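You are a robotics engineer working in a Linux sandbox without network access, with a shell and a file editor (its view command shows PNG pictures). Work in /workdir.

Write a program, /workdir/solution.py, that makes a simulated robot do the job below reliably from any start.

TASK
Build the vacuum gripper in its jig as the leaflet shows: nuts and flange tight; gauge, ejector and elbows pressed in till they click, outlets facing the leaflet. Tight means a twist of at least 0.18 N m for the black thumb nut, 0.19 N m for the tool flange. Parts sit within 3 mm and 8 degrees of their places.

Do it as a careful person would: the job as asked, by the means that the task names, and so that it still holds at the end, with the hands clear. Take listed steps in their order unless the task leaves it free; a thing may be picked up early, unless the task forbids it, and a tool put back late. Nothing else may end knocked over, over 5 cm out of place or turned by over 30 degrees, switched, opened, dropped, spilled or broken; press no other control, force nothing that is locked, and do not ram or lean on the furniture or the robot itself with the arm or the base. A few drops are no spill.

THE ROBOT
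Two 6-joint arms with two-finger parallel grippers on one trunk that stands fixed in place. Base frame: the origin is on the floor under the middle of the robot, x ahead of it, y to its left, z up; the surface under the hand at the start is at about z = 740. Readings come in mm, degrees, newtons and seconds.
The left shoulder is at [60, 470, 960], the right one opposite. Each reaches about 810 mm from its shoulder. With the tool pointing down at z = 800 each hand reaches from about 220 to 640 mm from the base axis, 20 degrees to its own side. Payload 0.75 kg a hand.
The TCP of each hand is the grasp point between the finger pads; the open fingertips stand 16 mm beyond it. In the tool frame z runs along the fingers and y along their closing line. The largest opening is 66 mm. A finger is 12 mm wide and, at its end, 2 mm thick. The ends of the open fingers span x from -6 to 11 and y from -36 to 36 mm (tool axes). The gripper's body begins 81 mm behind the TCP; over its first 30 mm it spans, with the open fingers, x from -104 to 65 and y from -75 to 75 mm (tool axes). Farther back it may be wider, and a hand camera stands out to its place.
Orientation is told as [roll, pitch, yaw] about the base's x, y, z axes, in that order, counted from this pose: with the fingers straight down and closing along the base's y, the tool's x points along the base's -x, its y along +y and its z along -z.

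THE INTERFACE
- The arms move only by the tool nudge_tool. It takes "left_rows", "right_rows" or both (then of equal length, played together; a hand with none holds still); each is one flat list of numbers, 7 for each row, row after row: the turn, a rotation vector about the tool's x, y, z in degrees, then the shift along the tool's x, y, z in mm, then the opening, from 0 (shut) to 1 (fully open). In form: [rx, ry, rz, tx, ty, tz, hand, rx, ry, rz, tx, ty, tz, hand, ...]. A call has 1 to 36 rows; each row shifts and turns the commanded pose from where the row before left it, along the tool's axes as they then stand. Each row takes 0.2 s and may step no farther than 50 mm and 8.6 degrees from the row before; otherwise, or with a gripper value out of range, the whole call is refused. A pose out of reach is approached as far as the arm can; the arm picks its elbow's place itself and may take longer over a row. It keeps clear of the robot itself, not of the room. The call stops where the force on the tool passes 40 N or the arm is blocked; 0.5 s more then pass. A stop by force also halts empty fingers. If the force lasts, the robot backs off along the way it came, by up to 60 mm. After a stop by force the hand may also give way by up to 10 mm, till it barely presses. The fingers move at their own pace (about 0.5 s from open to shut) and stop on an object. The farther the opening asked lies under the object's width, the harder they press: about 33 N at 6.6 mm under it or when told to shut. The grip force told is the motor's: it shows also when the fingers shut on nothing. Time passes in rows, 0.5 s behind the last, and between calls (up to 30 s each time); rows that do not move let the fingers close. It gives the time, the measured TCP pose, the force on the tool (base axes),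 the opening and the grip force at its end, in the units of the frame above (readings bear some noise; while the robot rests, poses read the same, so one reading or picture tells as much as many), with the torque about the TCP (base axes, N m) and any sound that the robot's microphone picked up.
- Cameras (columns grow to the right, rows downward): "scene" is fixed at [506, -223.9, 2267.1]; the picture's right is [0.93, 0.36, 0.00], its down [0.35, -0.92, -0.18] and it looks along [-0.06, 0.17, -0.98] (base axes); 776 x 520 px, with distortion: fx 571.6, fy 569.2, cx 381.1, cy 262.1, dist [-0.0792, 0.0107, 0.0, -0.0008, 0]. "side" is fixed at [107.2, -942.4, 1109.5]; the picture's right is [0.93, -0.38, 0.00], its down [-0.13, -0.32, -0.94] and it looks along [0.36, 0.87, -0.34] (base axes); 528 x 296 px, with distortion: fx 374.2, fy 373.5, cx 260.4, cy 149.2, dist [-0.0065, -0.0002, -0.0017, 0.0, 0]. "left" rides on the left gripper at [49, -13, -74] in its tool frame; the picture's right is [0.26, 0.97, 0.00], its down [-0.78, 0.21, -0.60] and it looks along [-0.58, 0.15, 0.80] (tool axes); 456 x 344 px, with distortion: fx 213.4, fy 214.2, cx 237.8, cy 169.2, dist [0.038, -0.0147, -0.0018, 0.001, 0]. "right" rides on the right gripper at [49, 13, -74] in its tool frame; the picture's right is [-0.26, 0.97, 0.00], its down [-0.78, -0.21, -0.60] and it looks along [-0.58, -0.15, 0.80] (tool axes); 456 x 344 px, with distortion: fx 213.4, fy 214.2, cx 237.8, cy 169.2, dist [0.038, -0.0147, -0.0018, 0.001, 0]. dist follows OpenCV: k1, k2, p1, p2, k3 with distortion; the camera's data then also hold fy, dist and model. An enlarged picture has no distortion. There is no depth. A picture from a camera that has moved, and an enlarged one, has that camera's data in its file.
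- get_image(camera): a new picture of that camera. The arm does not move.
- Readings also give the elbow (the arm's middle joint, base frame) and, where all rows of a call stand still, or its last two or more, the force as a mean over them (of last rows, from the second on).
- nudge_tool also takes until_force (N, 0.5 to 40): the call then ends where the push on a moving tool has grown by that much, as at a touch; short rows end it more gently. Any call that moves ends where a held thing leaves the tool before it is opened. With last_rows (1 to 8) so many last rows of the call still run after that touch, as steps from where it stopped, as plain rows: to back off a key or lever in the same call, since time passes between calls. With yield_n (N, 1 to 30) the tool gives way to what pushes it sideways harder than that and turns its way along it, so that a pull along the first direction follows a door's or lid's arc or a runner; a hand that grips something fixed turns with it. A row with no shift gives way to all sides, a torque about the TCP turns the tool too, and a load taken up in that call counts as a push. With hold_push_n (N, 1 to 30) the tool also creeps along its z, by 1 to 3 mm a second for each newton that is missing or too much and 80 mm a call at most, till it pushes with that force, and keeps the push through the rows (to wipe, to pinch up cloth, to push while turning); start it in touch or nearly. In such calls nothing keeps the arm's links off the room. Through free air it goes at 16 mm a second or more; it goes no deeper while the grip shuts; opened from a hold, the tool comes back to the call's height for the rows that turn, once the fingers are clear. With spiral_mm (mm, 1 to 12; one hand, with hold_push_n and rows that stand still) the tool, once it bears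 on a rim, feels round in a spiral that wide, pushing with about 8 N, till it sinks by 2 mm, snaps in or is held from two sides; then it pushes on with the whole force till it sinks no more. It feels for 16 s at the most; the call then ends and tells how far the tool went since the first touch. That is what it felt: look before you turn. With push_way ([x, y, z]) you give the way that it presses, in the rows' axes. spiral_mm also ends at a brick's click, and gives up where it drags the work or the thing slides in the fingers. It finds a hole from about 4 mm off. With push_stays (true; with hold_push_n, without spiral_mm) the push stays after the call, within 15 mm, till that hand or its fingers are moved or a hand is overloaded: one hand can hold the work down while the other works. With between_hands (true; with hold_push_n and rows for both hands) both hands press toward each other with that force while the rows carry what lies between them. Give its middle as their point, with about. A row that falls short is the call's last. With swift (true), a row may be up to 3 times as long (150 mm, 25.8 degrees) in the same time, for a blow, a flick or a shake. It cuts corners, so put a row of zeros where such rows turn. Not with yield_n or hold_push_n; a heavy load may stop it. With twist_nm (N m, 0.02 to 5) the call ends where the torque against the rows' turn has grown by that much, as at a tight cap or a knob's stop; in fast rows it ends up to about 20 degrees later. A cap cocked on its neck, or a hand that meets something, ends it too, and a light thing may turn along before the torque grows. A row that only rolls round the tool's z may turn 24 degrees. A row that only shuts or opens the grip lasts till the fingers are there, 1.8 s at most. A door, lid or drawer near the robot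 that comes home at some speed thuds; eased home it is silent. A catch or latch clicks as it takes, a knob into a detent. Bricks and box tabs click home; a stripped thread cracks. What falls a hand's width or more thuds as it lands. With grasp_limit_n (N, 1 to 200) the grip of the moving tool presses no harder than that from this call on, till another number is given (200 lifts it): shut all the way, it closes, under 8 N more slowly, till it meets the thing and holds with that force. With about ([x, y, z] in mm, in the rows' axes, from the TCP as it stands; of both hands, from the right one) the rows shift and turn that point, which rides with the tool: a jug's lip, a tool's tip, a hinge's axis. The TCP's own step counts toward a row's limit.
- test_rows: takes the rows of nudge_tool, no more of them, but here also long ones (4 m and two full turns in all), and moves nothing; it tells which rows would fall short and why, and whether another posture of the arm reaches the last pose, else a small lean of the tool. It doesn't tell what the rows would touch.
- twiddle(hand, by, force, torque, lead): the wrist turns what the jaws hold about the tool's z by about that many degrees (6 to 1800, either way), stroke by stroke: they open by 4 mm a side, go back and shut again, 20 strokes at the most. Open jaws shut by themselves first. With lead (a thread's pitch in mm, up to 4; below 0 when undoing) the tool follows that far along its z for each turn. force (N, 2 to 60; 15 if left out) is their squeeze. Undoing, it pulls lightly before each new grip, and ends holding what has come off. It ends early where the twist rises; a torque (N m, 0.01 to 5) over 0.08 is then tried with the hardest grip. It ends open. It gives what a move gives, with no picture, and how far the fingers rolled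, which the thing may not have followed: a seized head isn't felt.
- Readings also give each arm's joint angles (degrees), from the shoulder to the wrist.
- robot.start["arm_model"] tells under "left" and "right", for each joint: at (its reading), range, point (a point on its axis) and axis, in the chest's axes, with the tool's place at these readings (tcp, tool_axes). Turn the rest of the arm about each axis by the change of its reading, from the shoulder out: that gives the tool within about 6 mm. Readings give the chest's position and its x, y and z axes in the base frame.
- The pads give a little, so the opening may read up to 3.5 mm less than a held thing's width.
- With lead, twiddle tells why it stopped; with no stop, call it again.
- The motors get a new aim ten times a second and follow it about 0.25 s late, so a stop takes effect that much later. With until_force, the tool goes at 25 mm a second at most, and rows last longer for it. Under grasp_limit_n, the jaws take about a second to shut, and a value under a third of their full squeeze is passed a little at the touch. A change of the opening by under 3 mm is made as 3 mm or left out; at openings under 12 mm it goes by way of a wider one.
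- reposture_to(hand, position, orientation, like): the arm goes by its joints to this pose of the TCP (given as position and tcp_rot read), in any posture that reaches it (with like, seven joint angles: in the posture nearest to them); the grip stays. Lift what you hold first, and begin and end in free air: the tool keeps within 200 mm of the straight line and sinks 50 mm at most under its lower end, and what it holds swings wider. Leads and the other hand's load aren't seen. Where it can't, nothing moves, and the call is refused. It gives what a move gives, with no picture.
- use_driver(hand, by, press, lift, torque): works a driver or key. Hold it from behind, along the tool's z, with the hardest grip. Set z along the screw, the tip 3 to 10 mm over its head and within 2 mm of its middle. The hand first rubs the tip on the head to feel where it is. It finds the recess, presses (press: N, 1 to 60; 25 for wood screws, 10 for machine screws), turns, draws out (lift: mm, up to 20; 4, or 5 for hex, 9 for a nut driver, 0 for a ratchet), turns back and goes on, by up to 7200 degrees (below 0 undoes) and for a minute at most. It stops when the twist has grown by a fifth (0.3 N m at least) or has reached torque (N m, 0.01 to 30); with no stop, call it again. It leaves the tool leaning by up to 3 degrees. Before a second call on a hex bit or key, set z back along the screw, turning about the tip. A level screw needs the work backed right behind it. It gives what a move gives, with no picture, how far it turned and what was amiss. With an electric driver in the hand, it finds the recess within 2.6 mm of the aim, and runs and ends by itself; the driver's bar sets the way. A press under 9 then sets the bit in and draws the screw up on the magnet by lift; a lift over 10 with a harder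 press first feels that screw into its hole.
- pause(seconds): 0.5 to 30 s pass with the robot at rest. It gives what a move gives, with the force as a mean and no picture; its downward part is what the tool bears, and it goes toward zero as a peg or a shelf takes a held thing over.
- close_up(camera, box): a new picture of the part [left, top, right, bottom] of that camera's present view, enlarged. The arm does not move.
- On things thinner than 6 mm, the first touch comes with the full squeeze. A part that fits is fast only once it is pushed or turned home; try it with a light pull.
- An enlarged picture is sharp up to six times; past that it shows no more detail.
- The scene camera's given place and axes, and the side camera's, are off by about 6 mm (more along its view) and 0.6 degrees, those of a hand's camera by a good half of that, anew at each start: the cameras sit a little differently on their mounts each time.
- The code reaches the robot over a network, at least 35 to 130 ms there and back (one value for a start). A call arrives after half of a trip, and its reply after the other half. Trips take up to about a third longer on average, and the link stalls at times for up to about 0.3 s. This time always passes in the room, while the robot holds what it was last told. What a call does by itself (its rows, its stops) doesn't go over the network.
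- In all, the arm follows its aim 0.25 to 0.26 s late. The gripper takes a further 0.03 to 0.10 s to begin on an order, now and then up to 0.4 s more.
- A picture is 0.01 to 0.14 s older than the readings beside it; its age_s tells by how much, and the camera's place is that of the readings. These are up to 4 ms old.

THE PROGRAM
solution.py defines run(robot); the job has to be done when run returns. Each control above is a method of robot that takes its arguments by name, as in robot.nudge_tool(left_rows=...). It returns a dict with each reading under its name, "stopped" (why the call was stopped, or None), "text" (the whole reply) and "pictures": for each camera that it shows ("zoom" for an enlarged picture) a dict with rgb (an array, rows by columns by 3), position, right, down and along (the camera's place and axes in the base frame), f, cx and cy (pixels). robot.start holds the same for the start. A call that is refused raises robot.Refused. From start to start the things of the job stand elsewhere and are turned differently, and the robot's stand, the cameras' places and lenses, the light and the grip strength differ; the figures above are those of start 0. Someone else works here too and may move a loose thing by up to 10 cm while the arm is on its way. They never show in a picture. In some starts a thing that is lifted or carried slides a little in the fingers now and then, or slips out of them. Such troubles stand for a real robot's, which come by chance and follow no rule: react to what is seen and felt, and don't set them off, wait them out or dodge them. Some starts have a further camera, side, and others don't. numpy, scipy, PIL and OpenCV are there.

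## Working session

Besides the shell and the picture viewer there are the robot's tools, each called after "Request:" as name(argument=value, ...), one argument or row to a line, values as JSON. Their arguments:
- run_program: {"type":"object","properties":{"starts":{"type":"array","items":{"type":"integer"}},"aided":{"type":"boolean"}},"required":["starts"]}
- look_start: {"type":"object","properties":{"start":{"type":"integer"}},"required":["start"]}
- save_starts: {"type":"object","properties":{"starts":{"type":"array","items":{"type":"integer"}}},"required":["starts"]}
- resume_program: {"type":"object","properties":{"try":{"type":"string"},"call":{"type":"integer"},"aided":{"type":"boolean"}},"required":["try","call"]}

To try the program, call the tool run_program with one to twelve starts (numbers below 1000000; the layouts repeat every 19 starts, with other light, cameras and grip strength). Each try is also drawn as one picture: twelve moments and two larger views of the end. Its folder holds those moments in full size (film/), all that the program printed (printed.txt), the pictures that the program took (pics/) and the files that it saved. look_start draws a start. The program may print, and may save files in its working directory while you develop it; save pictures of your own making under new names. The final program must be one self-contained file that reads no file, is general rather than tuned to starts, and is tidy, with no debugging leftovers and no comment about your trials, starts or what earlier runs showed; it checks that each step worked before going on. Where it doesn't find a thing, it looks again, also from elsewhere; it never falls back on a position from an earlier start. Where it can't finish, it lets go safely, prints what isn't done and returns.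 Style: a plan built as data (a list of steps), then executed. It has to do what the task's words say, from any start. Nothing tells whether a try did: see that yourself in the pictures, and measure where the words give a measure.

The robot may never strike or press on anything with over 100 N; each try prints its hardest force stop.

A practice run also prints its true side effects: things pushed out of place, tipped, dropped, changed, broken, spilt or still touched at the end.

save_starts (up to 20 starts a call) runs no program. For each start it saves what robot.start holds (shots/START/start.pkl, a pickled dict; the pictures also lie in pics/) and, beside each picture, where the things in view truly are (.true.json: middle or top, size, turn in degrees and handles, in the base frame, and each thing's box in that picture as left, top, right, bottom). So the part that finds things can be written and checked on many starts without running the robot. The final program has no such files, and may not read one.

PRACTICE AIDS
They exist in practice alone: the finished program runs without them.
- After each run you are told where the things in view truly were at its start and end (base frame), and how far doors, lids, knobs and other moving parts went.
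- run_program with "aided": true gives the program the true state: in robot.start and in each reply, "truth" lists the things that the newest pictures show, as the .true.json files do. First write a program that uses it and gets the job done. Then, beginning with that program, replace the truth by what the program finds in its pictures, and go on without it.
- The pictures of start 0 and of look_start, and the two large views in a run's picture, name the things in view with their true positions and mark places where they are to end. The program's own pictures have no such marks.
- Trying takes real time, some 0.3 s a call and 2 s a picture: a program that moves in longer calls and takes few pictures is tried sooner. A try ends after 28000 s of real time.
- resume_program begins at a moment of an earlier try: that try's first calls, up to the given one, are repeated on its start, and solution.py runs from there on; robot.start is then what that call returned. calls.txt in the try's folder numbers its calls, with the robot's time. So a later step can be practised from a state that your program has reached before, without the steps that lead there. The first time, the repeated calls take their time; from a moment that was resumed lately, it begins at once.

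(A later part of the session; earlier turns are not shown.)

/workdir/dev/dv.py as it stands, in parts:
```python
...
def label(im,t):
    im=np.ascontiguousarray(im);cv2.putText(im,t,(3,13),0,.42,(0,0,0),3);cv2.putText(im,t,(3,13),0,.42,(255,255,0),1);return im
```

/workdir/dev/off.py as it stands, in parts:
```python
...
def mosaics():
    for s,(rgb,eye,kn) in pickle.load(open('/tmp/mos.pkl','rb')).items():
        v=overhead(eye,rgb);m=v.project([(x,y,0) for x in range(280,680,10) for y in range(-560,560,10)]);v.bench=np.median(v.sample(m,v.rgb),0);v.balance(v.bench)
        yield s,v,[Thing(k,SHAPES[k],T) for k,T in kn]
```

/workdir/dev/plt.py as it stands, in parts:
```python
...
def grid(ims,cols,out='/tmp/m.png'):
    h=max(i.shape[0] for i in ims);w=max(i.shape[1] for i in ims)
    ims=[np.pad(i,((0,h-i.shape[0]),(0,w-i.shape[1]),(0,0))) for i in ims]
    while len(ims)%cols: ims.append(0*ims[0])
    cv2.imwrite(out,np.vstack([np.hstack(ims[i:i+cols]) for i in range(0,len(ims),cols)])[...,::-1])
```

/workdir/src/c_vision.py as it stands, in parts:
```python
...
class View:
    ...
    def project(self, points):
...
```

```bash
cd /workdir; cat src/g_cell.py; cat dev/rig.py; cat dev/dry0.py; cat solution.py
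```

```text
# ---------------------------------------------------------------------------- handling parts

class Cell:
    """The two arms and what is known about the things on the bench."""

    def __init__(self, robot):
        self.robot = robot
        self.arms = [Arm(robot, 'left'), Arm(robot, 'right')]
        self.things = []

    def besides(self, *things):
        return [thing for thing in self.things if thing not in things]

    def clear_view(self):
        for arm in self.arms:
            arm.park(self.things)

    def use(self, arm):
        for other in self.arms:
            if other is not arm:
                other.park(self.things)
        arm.wake()

    def calibrate(self, arm):
        self.use(arm)
        views = []
        for q in arm.viewpoints(self.jig, self.things, 10):
            arm.travel(q, self.things, OPEN)
            views.append(arm.look(self.scenery(arm)))
            arm.sight(views[-1], self.jig, self.besides(self.jig))
        arm.sight_fingers(views)

    def scenery(self, arm, *without):
        held = [arm.load.at(arm.hand @ arm.load.T)] if arm.load else []
        return [*self.besides(*without), *held, fingers(arm.hand, arm.width)]

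    def measure(self, arm, thing, spread, search=0.0):
        """Measures a thing on the bench with the hand camera."""
        view = arm.look(self.scenery(arm), carry(thing.T, thing.shape.corners) + [[[-search]], [[search]]] * np.array([1, 1, 0]))
        fit = track([view], thing, self.scenery(arm, thing), spread, search=search)
        thing.T = fit.T
        return fit

    def inspect(self, arm):
        """Measures the part in the fingers."""
        part = arm.load.at(arm.hand @ arm.load.T)
        view = arm.look(self.scenery(arm), carry(part.T, part.shape.corners))
        others, frame = [*self.things, fingers(arm.hand, arm.width)], arm.hand @ shift(*TIP)
        fit = track([view], part, others, (1.2, 0.5, 1.0, 1.0, 1.5, 1.0), frame)
        if fit.share < 0.7:
            slid = track([view], part, others, (5, 0.7, 5, 3, 10, 3), frame, search=10, reach=4)
            fit = slid if slid.share > fit.share + 0.1 else fit
        arm.load.T = inverse(arm.hand) @ fit.T
        return fit

    def free_places(self, part):
        """Poses in which the part can rest on the bench, well apart from everything."""
        kind, others = KINDS[part.kind], self.besides(part)
        reach = 25 if part.kind == 'bar' else norm(part.shape.corners[:, :2]).max() + 15
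        spots = np.array([(x, y, 0.0) for x in range(250, 620, 35) for y in range(-400, 401, 50)])
        spots = [spot for spot in spots if clearance(spot[None] + [0, 0, 6], np.array([reach]), others) > 18]
        yaws = range(0, 360, 30) if kind.fold == 1 else (0, 30, 60) if kind.fold == 4 else (0,)
        places = [shift(*spot) @ turn('z', yaw) @ rest for spot in spots for yaw in yaws for rest in kind.rests]
        if part.kind == 'bar':
            skin = part.shape.skin
            places = [T for T in places if clearance(carry(T, skin), np.zeros(len(skin)), others, 20) > 15]
        return places

    def route(self, part, goal, rises=(45.0,), sweep=0.0):
        """The hops that bring a part to its goal."""
        kind, others = KINDS[part.kind], self.besides(part)
        start = Stations(kind, [part.T], self.arms, others)
        end = Stations(kind, [goal], self.arms, others, rises, sweep)
        hops, cost = find_route(start, None, end, 1)
        if cost > HOP_COST + 0.3:
            hops, cost = find_route(start, Stations(kind, self.free_places(part), self.arms, others), end, 3)
        return hops, cost

    def pick(self, arm, part, grasp):
        self.use(arm)
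        arm.travel(arm.joints_for(part.T @ grasp.hand @ shift(z=-55)), self.things, grasp.opening)
        self.measure(arm, part, (8, 8, 0.5, 0.3, 0.3, 8), search=15)
        goal = part.T @ grasp.hand
        arm.follow(arm.straight(shift(z=8) @ goal @ shift(z=-8)))
        arm.settle(shift(z=8) @ goal @ shift(z=-8), along=3)
        arm.follow(arm.straight(shift(z=5) @ goal, 6))
        arm.lower(goal, TIP, 2.5)
        arm.settle(goal, across=1.2)
        arm.grip(0)
        held = inverse(arm.hand) @ part.T
        arm.load = part.at(shift(y=-(held @ grasp.hand)[1, 3]) @ held)
        self.things.remove(part)
        arm.follow(arm.straight(shift(z=40) @ arm.hand))
        return self.inspect(arm)

    def bring(self, arm, goal, entry):
        """Carries the held part to just over the height, above its goal, at which it enters its place."""
        arm.travel(arm.joints_for(shift(z=entry + 25) @ goal @ inverse(arm.load.T)), self.things)
        self.inspect(arm)
        point, hand = arm.load.T[:3, 3], goal @ inverse(arm.load.T)
        arm.follow(arm.straight(shift(z=entry + 12) @ hand))
        arm.settle(shift(z=entry + 12) @ hand, point, across=1.0, along=4)
        return hand, point

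    def release(self, arm, opening):
        part = arm.load.at(arm.hand @ arm.load.T)
        arm.grip(opening)
        arm.load = None
        self.things.append(part)
        arm.follow(arm.straight(arm.hand @ shift(z=-HOVER)))
        return part

    def stroke_range(self, arm, grasp, part):
        """The yaws, from first to last, of the longest clockwise stroke that the arm can give a part."""
        yaws = np.arange(-360, 361, 5.0)
        hands = shift(*part.T[:3, 3]) @ turn('z', yaws) @ grasp.hand
        postures = arm.joints_for(shift(z=12) @ hands)
        good = (strain(postures) < 1.0) & (strain(arm.joints_for(shift(z=-10) @ hands)) < 1.0)
        things = [thing for thing in self.things if norm(thing.T[:2, 3] - part.T[:2, 3]) > 10 and thing is not self.bar]
        for k in np.flatnonzero(good):
            good[k] = arm.room(hands[k:k + 1], grasp.opening, things, limit=5.0) > 2
        best, first = (0, 0), 0
        for k in range(len(yaws)):
            if not good[k]:
                first = k + 1
            elif k and abs(postures[k] - postures[k - 1]).max() > 25:
                first = k
            best = max(best, (k - first, first))
        return yaws[best[1] + best[0]], yaws[best[1]]

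    def screw(self, arm, grasp, seat, height, yaws):
        """Screws a part, which stands that high over its seat, home and tight, stroke by stroke."""
        centre = carry(inverse(grasp.hand), [0, 0, carry(grasp.hand, TIP)[2]])
        hand_at = lambda yaw, rise: shift(*seat[:3, 3] + rise * UP) @ turn('z', yaw) @ grasp.hand
        yaw_now = lambda near: near + wrap(heading((arm.hand @ inverse(grasp.hand))[:, 0]) - near)
        upright = grasp.hand[2, 2] < -0.999
        twist = lambda: arm.moment[2]

        def swing(start, end, rises, **options):
            steps = np.linspace(0, 1, int(abs(end - start) / (7.5 if upright else 5.0)) + 2)
            if upright:
                return arm.follow([arm.q + [0, 0, 0, 0, 0, (start - end) * s] for s in steps[1:]], free=False, **options)
            path = arm.joints_for(np.array([hand_at(start + (end - start) * s, rises(s)) for s in steps[1:]]))
            return arm.follow(list(path), **options)

        first, last = yaws
        total, rise, yaw = 0.0, height, yaw_now((first + last) / 2)
        while total < 3300:
            swing(yaw, first, lambda s: rise + 5 * min(4 * s + (total == 0), 1))
            arm.lower(hand_at(first, rise + 0.5), centre, 3.0)
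            arm.settle(hand_at(first, rise), centre, across=1.0, along=1.7, angle=2.0)
            arm.grip(0)
            LOG_('   regrip w %.1f' % arm.width, arm.miss(hand_at(first, rise), centre), arm.force, arm.moment)
            yaw = start = yaw_now(first)
            while yaw > last + 6:
                stopped = swing(yaw, last, lambda s: rise, twist_nm=0.12)['stopped']
                yaw = yaw_now((yaw + last) / 2)
                LOG_('stroke', round(total + start - yaw), arm.miss(hand_at(yaw, rise), centre), arm.force, arm.moment)
                for _ in range(8 if stopped else 0):
                    swing(yaw, yaw - 3, lambda s: rise)
                    yaw = yaw_now(yaw)
                    LOG_('   small %.1f' % yaw, arm.miss(hand_at(yaw, rise), centre), arm.force, arm.moment)
                    if twist() > 0.4:
                        return total + start - yaw
            total += start - yaw
            rise = max(height - total * PITCH / 360, 0)
            arm.grip(grasp.opening)
        return total


PITCH = 1.5
LOG_ = print
"""dev harness: logging robot proxy, overlays of every track(), checkpoints."""
import dv, traceback, os
from off import *
LOG=open('out.txt','w');SHEET=[]
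def log(*a): print(*a,file=LOG,flush=True)
class Proxy:
    def __init__(s,robot): s._r=robot;s.start=robot.start;s.Refused=robot.Refused;s.calls=0;s.t=0
    def __getattr__(s,n):
        f=getattr(s._r,n)
        def g(**k):
            r=f(**k);s.calls+=1;s.t=r.get('t',s.t);s.last=r
            extra=[l for l in r['text'].splitlines() if not l.startswith(('t:','left_','right_','chest','left joints','right joints','stops so far'))] if n not in('get_image','close_up') else []
            if extra: log('    [%d %s]'%(s.calls,n),' | '.join(extra)[:400])
            return r
        return g
_track=dv.track;REC=[True]
def rtrack(views,thing,others,*a,**k):
    f=_track(views,thing,others,*a,**k)
    if REC[0] and thing.kind not in('jig','fingers'):
        t=thing.at(f.T);d=to_twist(shift(*-thing.middle)@f.T@inverse(thing.T)@shift(*thing.middle))
        log('  #%d track %s share %.2f n %d moved'%(len(SHEET),thing.kind,f.share,f.count),d.round(1))
        SHEET.append(label(show(views[0],[t],others,k=300/456),'%d %s %.2f'%(len(SHEET),thing.kind,f.share)))
    return f
dv.track=rtrack
def snap(robot,cam,P=None,r=60,txt=''):
    if P is None: im=robot.get_image(camera=cam)['pictures'][cam]['rgb']
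    else:
        v=View.of(robot.start['pictures'][cam]) if cam in robot.start['pictures'] else CAMS[cam];c=v.project(P);h=r*v.scale(np.array(P))*np.array([1.33,1])
        im=robot.close_up(camera=cam,box=[float(x) for x in (*(c-h),*(c+h))])['pictures']['zoom']['rgb']
    SHEET.append(label(cv2.resize(im,(300,226),interpolation=cv2.INTER_AREA),'%d %s %s'%(len(SHEET),cam,txt)))
CAMS={}
def save(cell,name):
    rb=cell.robot;cell.robot=None
    for a in cell.arms: a.robot=None
    pickle.dump((cell,{c:View.of(rb.start['pictures'][c]) for c in ('scene','side') if c in rb.start['pictures']} or CAMS,rb.calls),open(name+'.pkl','wb'));cell.robot=rb
    for a in cell.arms: a.robot=rb
    log('== saved',name,'at call',rb.calls)
def load(robot,path):
    cell,cams,calls=pickle.load(open('/workdir/runs/'+path+'.pkl','rb'));CAMS.update(cams);cell.robot=robot;robot.calls=calls
    for a in cell.arms: a.robot=robot
    return cell
def guarded(f):
    def run(robot):
        try: f(Proxy(robot))
        except Exception: log(traceback.format_exc());print('EXC')
        if SHEET:
            for i in range(0,len(SHEET),30): grid(SHEET[i:i+30],5,'sheet%d.png'%(i//30))
    return run
def setup(robot,s):
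    cell=Cell(robot);cell.clear_view();v=scan(robot);REC[0]=False
    cell.jig=find_large(v,'jig',(-3,0,3),[])[0];cell.things=[cell.jig]
    cell.things.append(find_large(v,'holder',range(-12,13,4),cell.things)[0])
    off=None
    for t in sorted(truth(s),key=lambda t:t['name']!='vacuum bar'):
        k=t['name'].split()[-1];c=np.array(t['centre'])-BENCH
        if k=='ejector': continue
        th=Thing(k,SHAPES[k],shift(*c[:2])@turn('z',t['yaw']+(90 if k=='bar' else 0)))
        if off is not None: th.T=shift(*off)@th.T
        th.T=_track([v],th,cell.things,(20,20,.01,.01,.01,3),search=25 if off is None else 12).T
        if off is None: off=th.T[:2,3]-c[:2];cell.bar=th
        cell.things.append(th)
    cell.scan=v
    for a in cell.arms: cell.calibrate(a);log(a.side,len(a.sightings),a.errors)
    REC[0]=True;return cell
def near(cell,kind,x,y): return min([t for t in cell.things if t.kind==kind],key=lambda t:norm(t.middle[:2]-[x,y]))
def down_grasp(part,z,width,depth,yaw,lean=0):
    """hand yaw/lean given in the world"""
    R=(inverse(part.T)@turn('z',yaw)@turn('y',-lean)@DOWN)[:3,:3]
    return grasp_at(np.array([0,0,z]),R[:,1],R[:,2],width,depth)
def st(a,txt=''):
    r=a.reply;s=a.side;log('  %s t%.0f tip'%(txt,r['t']),carry(a.hand,TIP).round(1),'w %.1f g %.0f F'%(a.width,r[s+'_grip_force']),r[s+'_force'],'M',r[s+'_moment'])
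import sys;sys.path.insert(0,'/workdir/dev')
from off import *
print({k:len(g) for k,g in GRASPS.items()})
W=pickle.load(open('dev/worlds.pkl','rb'))
rb=Rb();rb.start=pickle.load(open('shots/0/start.pkl','rb'));arms=[Arm(rb,'left'),Arm(rb,'right')]
print([round(180-tilt(g.hand))*int(np.sign(g.hand[2,0])) for g in GRASPS['bar']])
for s in range(19):
    th=[Thing(k,SHAPES[k],T) for k,T in W[s][0]];jig=th[0];bar=[t for t in th if t.kind=='bar'][0]
    oth=[t for t in th if t.kind not in('bar','plunger','spring')]+[Thing(k,SHAPES[k],jig.T@shift(0,u,z)) for u in NESTS for k,z in (('plunger',8),('spring',36))]
    A=Stations('bar',[bar.T],arms,oth,130);B=Stations('bar',[jig.T@shift(z=68)],arms,oth,70)
    for S in (A,B):
        for g in range(len(S.grasps)): S.confirm(0,g,0)
    h,c=find_route(A,None,B,1)
    print(s,'jig',jig.T[:2,3].round(),'bar',bar.T[:2,3].round(),round(heading(bar.T[:,0])),'start',A.least[0].min(0).round(1),'goal',B.least[0].min(0).round(1),'direct %.1f'%c)
import sys; sys.path.insert(0,'/workdir/dev')
from rig import *
dv.LOG_=log
def tr(a,h,lag,goal,pt): log('     h %.1f lag %.1f'%(h,lag),a.miss(goal,pt),a.force,a.moment,'w',a.width)
def move(cell,p,goal,entry,stop=0,push=0):
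    hops,cost=cell.route(p,goal);log('route',p.kind,cost,[(h.arm.side,KINDS[p.kind].grasps.index(h.grasp),round(180-tilt(h.start@h.grasp.hand)),round(180-tilt(h.end@h.grasp.hand)),h.end[:3,3].round()) for h in hops])
    for h in hops:
        a=h.arm;p.T=h.start if h is hops[0] else shift(*p.T[:3,3]-h.start[:3,3])@h.start
        cell.pick(a,p,h.grasp);log('  in hand w',a.width,to_twist(h.grasp.hand@a.load.T))
        if a.width<5: raise Trouble('empty')
        H,pt=cell.bring(a,h.end,entry if h.last else 0)
        if h.last: save(cell,p.kind+'_over');dv.TRACE_=tr
        left=a.lower(shift(z=stop*h.last)@H,pt,2.);st(a,'lowered %.1f'%left)
        if h.last:
            snap(cell.robot,'side',goal[:3,3]+[0,0,25],40);cell.inspect(a)
            left=a.lower(shift(z=-3)@H,pt,1.5,push=26);st(a,'pushed %.1f'%left);snap(cell.robot,'side',goal[:3,3]+[0,0,25],40);cell.inspect(a)
            dv.TRACE_=lambda *a:None
            a.follow([a.q]);a.lead*=0
        p=cell.release(a,h.grasp.opening)
    p.T=goal;cell.measure(a,p,(2,2,3,2,2,5),4);snap(cell.robot,'side',goal[:3,3]+[0,0,25],40)
    return p
@guarded
def run(robot):
    cell=load(robot,'027_start0/d');B=cell.bar.T
    cell.things+=[Thing('elbow',SHAPES['elbow'],shift(310.5,-482.2,9)@turn('x',90)),Thing('nut',SHAPES['flange'],shift(275,12,0))]
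    move(cell,near(cell,'elbow',400,0),B@shift(0,-177,8),12);save(cell,'el')
    move(cell,near(cell,'gauge',400,0),B@shift(0,90,8),12);save(cell,'ga')
```

```bash
cd /workdir; cat dev/dv.py dev/off.py dev/det.py; ls runs; tail -60 runs/029*/out.txt | cut -c1-220; ls start0/pics shots | head -40
```

```text
import sys, glob, pickle, time
sys.path.insert(0,'/workdir/dev')
for _f in sorted(glob.glob('/workdir/src/*.py')): exec(compile(open(_f).read(),_f,'exec'))
from plt import grid, panel
np.set_printoptions(precision=2,suppress=True,linewidth=200)
def show(view,things,others=(),k=1.,crop=None,dots=True):
    im=view.rgb
    x0=y0=0
    if crop is not None:
        c=view.project(crop[0]);r=crop[1]*view.scale(np.array(crop[0]));x0,y0=c-r;k=crop[2]/(2*r)
        im=cv2.warpAffine(im,np.array([[k,0,(.5-x0)*k-.5],[0,k,(.5-y0)*k-.5]]),(crop[2],crop[2]),flags=cv2.INTER_CUBIC)
    else: im=cv2.resize(im,None,fx=k,fy=k,interpolation=cv2.INTER_CUBIC if k>=1 else cv2.INTER_AREA)
    im=np.ascontiguousarray(im)
    for t in things:
        line=outline(view,t,[o for o in list(things)+list(others) if o is not t])
        if not len(line.points): continue
        off,ok=match_edges(view,line,2.)
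        for (u,v),g in zip(line.pixels,ok&(abs(off)<1.2)):
            cv2.circle(im,(int(round(((u-x0+.5)*k-.5)*4)),int(round(((v-y0+.5)*k-.5)*4))),3,(0,255,0) if g else (255,0,0),-1,cv2.LINE_AA,2)
    return im
def label(im,t):
    im=np.ascontiguousarray(im);cv2.putText(im,t,(3,13),0,.42,(0,0,0),3);cv2.putText(im,t,(3,13),0,.42,(255,255,0),1);return im
from dv import *
import json
def tiles(s):
    f=glob.glob('/workdir/runs/00[67]_start%d/log.pkl'%s)[0]
    return [View.of(e[2]) for e in pickle.load(open(f,'rb')) if e[0]=='zoom']
def truth(s):
    return json.load(open('/workdir/shots/%d/pics/000_scene.true.json'%(s%19)))['things']
class Rb: pass
def unpack(d,colour=None):
    v=View.__new__(View);v.__dict__.update(d);v.tones=None
    if colour is None and 'gain' in d: colour=np.array(BEIGE)/d['gain']
    if colour is not None: v.balance(colour)
    return v
def load_cal(path):
    D=pickle.load(open(path+'/data.pkl','rb'));rb=Rb();rb.start=D['start'];D['rb']=rb
    v=unpack(D['scan']);m=v.project([(x,y,0) for x in range(280,680,10) for y in range(-560,560,10)]);v.balance(np.median(v.sample(m,v.rgb),0));D['scan']=v
    D['known']=[Thing(k,SHAPES[k],T) for k,T in D['known']]
    for s in ('left','right'):
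        c=D[s+'_colour'];D[s]=[(unpack(a,c),b and unpack(b,c)) for a,b in D[s]]
    return D
def mosaics():
    for s,(rgb,eye,kn) in pickle.load(open('/tmp/mos.pkl','rb')).items():
        v=overhead(eye,rgb);m=v.project([(x,y,0) for x in range(280,680,10) for y in range(-560,560,10)]);v.bench=np.median(v.sample(m,v.rgb),0);v.balance(v.bench)
        yield s,v,[Thing(k,SHAPES[k],T) for k,T in kn]
import sys;sys.path.insert(0,'/workdir/dev')
import dv
from off import *
L=[]
dv.LOG_=lambda *a:L.append(' '.join(map(str,a)))
sel=[int(a) for a in sys.argv[1:]];out={};ims=[]
for s,v,kn in mosaics():
    if sel and s%19 not in sel: continue
    t0=time.time();L.clear();S=Survey(v)
    for t in kn:
        if t.kind!='bar': S.accept(t,7)
    S.accept(find_bar(v,S.things)[0],7);S.accept(S.find_leaflet(),15);t1=time.time()
    P=S.find_parts({k:n for k,n in COUNTS.items() if k!='bar'})
    tr=[(t['name'].split()[-1],np.array(t['centre'])-BENCH,t['tilt']) for t in truth(s)]
    bar=[t for t in S.things if t.kind=='bar'][0];off=bar.middle-[c for k,c,_ in tr if k=='bar'][0]
    bad=[(k,c) for k,c,tl in tr if k!='bar' and not any(p.kind==k and norm((p.middle-off-c)[:2])<12 and abs(tilt(p.T)-tl)<20 for p in P)]
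    print(s%19,len(P),'t %.0f %.0f'%(t1-t0,time.time()-t1),'edge %.0f'%S.near_edge,'BAD' if bad else '',bad,'| least',L[-1],'| minshare',min(l.split('share ')[1][:4] for l in L),flush=True)
    out[s%19]=[(t.kind,t.T) for t in S.things],S.near_edge
    ims.append(label(show(v,S.things,k=.42),str(s%19)))
for i in range(0,len(ims),4): grid(ims[i:i+4],2,'/tmp/det%d.png'%(i//4))
if not sel: pickle.dump(out,open('/workdir/dev/worlds.pkl','wb'))
002_start0
003_start0
004_start0
005_start0
006_start19
006_start20
006_start21
006_start22
006_start23
006_start24
006_start25
006_start26
006_start27
006_start28
007_start29
007_start30
007_start31
007_start32
007_start33
007_start34
007_start35
007_start36
007_start37
008_start0
009_start0
009_start20
010_start0
010_start21
010_start43
010_start66
011_start0
012_start0
013_start0
014_start0
015_start0
016_start0
017_start0
018_start0
019_start0
020_start0
021_start0
022_start0
023_start0
024_start0
025_start0
026_start0
027_start0
028_start0
029_start0
route gauge 2.1139632113259568 [('right', 8, 45, 45, array([421., 146.,  76.]))]
  #13 track gauge share 0.81 n 245 moved [ 1.   1.  -0.7  0.1 -0.1  2.1]
  #14 track gauge share 0.92 n 223 moved [-0.1  0.2 -0.9 -0.4 -0.7 -0. ]
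  in hand w 38.1 [ 1.18  0.17  0.14  0.03 -0.7  -0.31]
  #15 track gauge share 0.91 n 219 moved [ 0.  -0.2 -0.1 -0.1 -0.1  0. ]
== saved gauge_over at call 895
     h 22.0 lag 0.7 [ -0.83   0.64 -22.01   0.1    0.12   0.23] [8.6, 13.0, -2.5] [-0.09, 0.07, -0.02] w 38.1
     h 18.2 lag 0.0 [  1.73   1.16 -18.15   0.13  -0.11  -0.29] [-3.1, -2.5, -0.4] [0.02, -0.06, -0.05] w 38.1
     h 19.6 lag 3.4 [ -0.9    0.35 -19.56  -0.44   0.1    0.08] [-0.2, 0.2, 1.7] [-0.14, 0.06, 0.08] w 38.1
     h 12.5 lag 0.0 [  0.39   2.66 -12.48   0.53  -0.58   0.15] [-9.5, -12.6, 1.1] [0.08, -0.06, -0.01] w 38.1
     h 12.2 lag 1.7 [  0.02   1.36 -12.16   0.17  -0.34  -0.01] [-6.2, -9.3, 1.3] [-0.09, 0.07, 0.01] w 38.1
     h 10.1 lag 1.6 [  0.91  -0.03 -10.07  -0.12  -0.63  -0.37] [-8.0, -10.4, 2.9] [-0.08, 0.07, -0.02] w 38.1
     h 9.0 lag 2.5 [-0.59 -0.32 -8.98 -0.25 -0.31 -0.18] [-6.4, -9.4, 2.0] [-0.13, 0.16, 0.1] w 38.1
     h 8.6 lag 4.1 [-1.06 -1.26 -8.55 -0.54 -0.24 -0.18] [-0.2, 0.1, 2.9] [-0.16, 0.18, 0.05] w 38.1
     h 5.3 lag 2.8 [-0.06 -0.15 -5.32 -0.34 -0.22 -0.31] [3.8, 4.4, 1.6] [-0.07, 0.11, 0.02] w 38.1
     h 4.8 lag 4.3 [-0.74 -0.11 -4.76 -0.04  0.57 -0.54] [-1.9, -1.6, 1.9] [0.0, 0.2, 0.02] w 38.1
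     h 3.4 lag 4.9 [-0.44  0.01 -3.35 -0.    0.28 -0.43] [-3.5, -3.4, 1.5] [0.03, 0.02, 0.06] w 38.1
     h 1.7 lag 5.2 [-0.77 -0.78 -1.67 -0.11  0.23 -0.2 ] [1.0, 1.4, 1.9] [-0.12, 0.02, 0.14] w 38.1
     h 0.9 lag 6.4 [-0.58 -0.75 -0.91 -0.33 -0.22  0.1 ] [-4.2, -4.3, 4.2] [-0.03, -0.02, -0.01] w 38.1
     h 0.8 lag 7.8 [-0.5  -0.96 -0.84 -0.46 -0.33  0.16] [-4.3, -5.1, 5.5] [-0.13, 0.06, 0.02] w 38.1
     h 0.7 lag 9.0 [-0.6  -0.84 -0.7  -0.33 -0.22  0.2 ] [-6.0, -7.8, 5.5] [0.14, -0.07, -0.02] w 38.1
     h 0.4 lag 9.9 [-1.29 -1.05 -0.44 -0.27  0.48 -0.59] [5.8, 6.5, 7.2] [-0.1, 0.05, 0.0] w 38.1
     h 0.6 lag 11.0 [-1.02 -0.78 -0.57 -0.1   0.3  -0.23] [1.2, 3.3, 5.3] [0.04, -0.12, 0.02] w 38.1
     h 0.6 lag 12.0 [-0.95 -0.79 -0.57 -0.13  0.16 -0.07] [2.9, 4.5, 6.1] [-0.03, -0.19, 0.12] w 38.1
     h 0.5 lag 13.1 [-0.88 -0.96 -0.53 -0.48 -0.04  0.35] [5.5, 10.2, 7.3] [0.0, -0.03, 0.05] w 38.1
     h 0.7 lag 14.3 [-0.65 -0.02 -0.74 -0.03  0.57 -0.13] [3.4, 5.7, 6.8] [0.1, -0.06, -0.02] w 38.1
     h 0.7 lag 15.5 [-0.39  0.14 -0.73  0.07  0.55 -0.34] [-2.0, -1.9, 6.4] [0.26, -0.27, -0.04] w 38.1
     h 0.8 lag 16.8 [-0.24  0.31 -0.8   0.11  0.25  0.08] [-2.8, -3.4, 6.4] [0.28, -0.22, 0.0] w 38.1
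     h 0.6 lag 18.0 [-1.31 -1.01 -0.63 -0.55 -0.31  0.56] [-1.0, 0.3, 8.1] [-0.11, 0.06, 0.03] w 38.1
  lowered 0.6 t1404 tip [423.9 149.7 110.9] w 38.1 g 32 F [-1.0, 0.3, 8.1] M [-0.11, 0.06, 0.03]
  #17 track gauge share 0.88 n 220 moved [-0.   0.1 -0.   0.1  0.1  0. ]
     h 3.4 lag 1.3 [-1.3  -1.15 -3.42 -0.48 -0.04  0.45] [-4.8, -5.5, 8.8] [0.22, 0.0, -0.11] w 38.1
     h 3.4 lag 2.8 [-1.2  -0.94 -3.39 -0.33  0.14  0.27] [-4.0, -3.5, 8.6] [0.21, -0.1, -0.06] w 38.1
     h 3.4 lag 4.3 [-1.15 -0.94 -3.4  -0.31  0.28  0.01] [-3.0, -3.1, 9.2] [0.19, -0.12, -0.1] w 38.1
     h 3.4 lag 5.8 [-0.79 -0.67 -3.43 -0.32  0.28 -0.3 ] [-1.9, -0.5, 8.7] [0.27, -0.21, -0.11] w 38.1
     h 3.3 lag 7.2 [-0.64 -0.3  -3.3  -0.23  0.19 -0.17] [-1.8, -1.1, 9.0] [0.27, -0.23, -0.03] w 38.1
     h 3.5 lag 8.8 [-0.48 -0.38 -3.45 -0.47 -0.33  0.05] [1.4, 1.7, 9.8] [0.15, -0.14, -0.1] w 38.1
     h 3.2 lag 10.1 [-0.38 -0.5  -3.19 -0.61 -0.44  0.01] [5.0, 6.8, 10.5] [-0.02, 0.07, 0.0] w 38.1
     h 3.2 lag 11.5 [-0.55 -0.48 -3.18 -0.59 -0.37  0.08] [4.5, 5.9, 10.9] [0.07, 0.15, 0.01] w 38.1
     h 3.1 lag 13.0 [-0.71 -0.38 -3.09 -0.21  0.25 -0.09] [-1.9, -2.8, 12.6] [0.16, -0.03, 0.04] w 38.1
     h 3.2 lag 14.6 [-0.86 -0.46 -3.19 -0.2   0.32 -0.12] [2.2, 2.8, 12.3] [0.0, 0.03, 0.06] w 38.1
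     h 3.2 lag 16.0 [-0.77 -0.4  -3.18 -0.12  0.23 -0.2 ] [-0.5, -0.9, 12.2] [0.12, -0.12, 0.0] w 38.1
     h 3.1 lag 17.4 [-0.71 -0.35 -3.05 -0.08 -0.07  0.12] [1.3, -1.1, 13.2] [0.05, 0.04, 0.11] w 38.1
     h 3.0 lag 18.9 [-0.85 -0.31 -3.04 -0.03  0.14  0.03] [2.0, 1.4, 13.4] [0.09, 0.11, -0.04] w 38.1
     h 3.1 lag 20.4 [-1.06 -0.44 -3.05 -0.06  0.43 -0.08] [5.0, 6.1, 14.3] [0.0, 0.09, 0.02] w 38.1
     h 3.2 lag 22.0 [-1.02 -0.54 -3.16 -0.03  0.57 -0.34] [1.4, 2.4, 13.7] [0.21, -0.15, -0.14] w 38.1
     h 3.2 lag 23.5 [-0.94 -0.45 -3.16 -0.06  0.43 -0.18] [2.4, 3.2, 13.2] [0.28, -0.12, -0.03] w 38.1
     h 3.0 lag 24.9 [-0.43 -0.03 -3.02  0.07  0.11  0.04] [-3.3, -5.3, 14.3] [0.37, -0.26, -0.06] w 38.1
     h 2.9 lag 26.3 [-0.24 -0.35 -2.9  -0.32 -0.58  0.34] [2.3, 2.4, 15.5] [0.16, -0.14, -0.09] w 38.1
     h 2.8 lag 27.7 [-0.39 -0.31 -2.8  -0.25 -0.31  0.03] [1.2, 2.1, 16.6] [0.08, 0.08, -0.06] w 38.1
     h 2.9 lag 29.3 [-0.54 -0.43 -2.9  -0.11  0.3  -0.63] [1.9, -0.2, 17.6] [0.01, 0.13, 0.02] w 38.1
    [941 nudge_tool] heard: snap
     h 2.3 lag 30.2 [-0.61 -0.59 -2.29 -0.06  0.5  -0.61] [-2.8, -5.0, 17.2] [0.14, -0.02, 0.0] w 38.1
     h 2.3 lag 31.7 [-0.68 -0.57 -2.35  0.06  0.55 -0.44] [-4.4, -7.8, 16.2] [0.28, -0.21, 0.05] w 38.1
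     h 2.3 lag 33.2 [-0.74 -0.68 -2.35  0.05  0.48 -0.41] [4.1, 3.8, 18.3] [-0.14, -0.24, 0.12] w 38.1
     h 2.2 lag 34.6 [-0.65 -0.59 -2.19  0.1   0.18  0.31] [-2.0, -5.2, 17.7] [0.4, -0.4, 0.06] w 38.1
  pushed 2.2 t1422 tip [423.  149.7 109.5] w 38.1 g 33 F [-2.0, -5.2, 17.7] M [0.4, -0.4, 0.06]
  #19 track gauge share 0.94 n 220 moved [ 0.1  0.   0.2 -0.1 -0.3  0.1]
  #20 track gauge share 0.08 n 166 moved [-3.4  0.7 -1.   0.7  0.8 -4.4]
== saved ga at call 951
shots:
0
1
10
11
12
13
14
15
16
17
18
2
3
4
5
6
7
8
9

start0/pics:
000_left.json
000_left.png
000_right.json
000_right.png
000_scene.json
000_scene.png
000_side.json
000_side.png
```

View /workdir/start0/pics/000_scene.png

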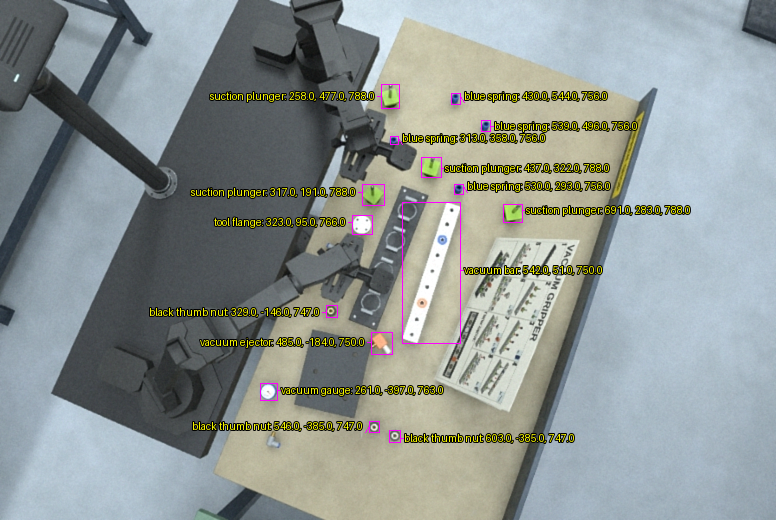

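```bash
cd /workdir; cp /tmp/mos.pkl dev/mos.pkl; sed -i "s#/tmp/mos.pkl#/workdir/dev/mos.pkl#" dev/off.py; cat > dev/lay.py <<'E'
import sys;sys.path.insert(0,'/workdir/dev')
from off import *
sel=[int(a) for a in sys.argv[1:]];ims=[]
for s,v,kn in mosaics():
    if s%19 in sel:
        im=v.rgb.copy()
        for y in (470,-470):
            c=v.project([60,y,0]);cv2.circle(im,tuple(int(a) for a in c),int(600/GRAIN),(255,0,0),2)
        ims.append(label(cv2.resize(im[180:,130:-130],None,fx=.36,fy=.36,interpolation=cv2.INTER_AREA),str(s%19)))
grid(ims,2,'/tmp/lay.png')
E
python3 dev/lay.py 6 7 9 11 13 15 4 8; python3 dev/dry0.py
```

```text
{'plunger': 66, 'spring': 15, 'nut': 19, 'flange': 17, 'gauge': 19, 'ejector': 100, 'elbow': 114, 'bar': 16}
[0, -12, 12, -22, 22, -33, 33, -45, 0, -12, 12, -22, 22, -33, 33, -45]
0 jig [435.  54.] bar [558.  56.] 4 start [0.5 inf] goal [0.  0.4] direct 1.0
1 jig [433. -59.] bar [539.  -1.] 1 start [2.  2.3] goal [0.4 0. ] direct 3.2
2 jig [434.  53.] bar [580.  65.] 9 start [0.6 inf] goal [0.  0.4] direct 1.2
3 jig [423.  90.] bar [577.  88.] 9 start [0.3 inf] goal [0.  0.7] direct 0.9
4 jig [416.  45.] bar [554.  45.] -4 start [1.8 inf] goal [0.  0.2] direct 3.0
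5 jig [370. 152.] bar [440. 158.] -177 start [1.7 inf] goal [0.  1.2] direct 1.7
6 jig [489.   5.] bar [606.  61.] 0 start [inf inf] goal [0.4 0.4] direct inf
7 jig [432.  50.] bar [591.  43.] -2 start [inf inf] goal [0.  0.4] direct inf
8 jig [430. 120.] bar [274.  96.] -180 start [0.  0.1] goal [0.  1.4] direct 0.0
9 jig [480.  48.] bar [577.  23.] -5 start [inf inf] goal [0.1 1. ] direct inf
10 jig [374.  -7.] bar [497.  17.] -15 start [0.6 0.4] goal [0. 0.] direct 0.8
11 jig [459.  -2.] bar [ 635. -141.] -177 start [inf inf] goal [0.2 0.1] direct inf
12 jig [422.  42.] bar [509.  79.] 2 start [0.3 inf] goal [0.  0.2] direct 0.4
13 jig [522.   8.] bar [630. 103.] -2 start [inf inf] goal [0.8 1.2] direct inf
14 jig [426.  49.] bar [547.  21.] 14 start [0.5 inf] goal [0.  0.3] direct 0.9
15 jig [480.  96.] bar [637.  90.] 3 start [inf inf] goal [0.  1.9] direct inf
16 jig [414.  46.] bar [566. 205.] 176 start [0.1 inf] goal [0.  0.2] direct 0.3
17 jig [372. -57.] bar [526. -90.] 7 start [inf 0.2] goal [0.1 0. ] direct 0.3
18 jig [422. -44.] bar [547.   6.] 2 start [1.8 inf] goal [0.2 0. ] direct 3.0
```

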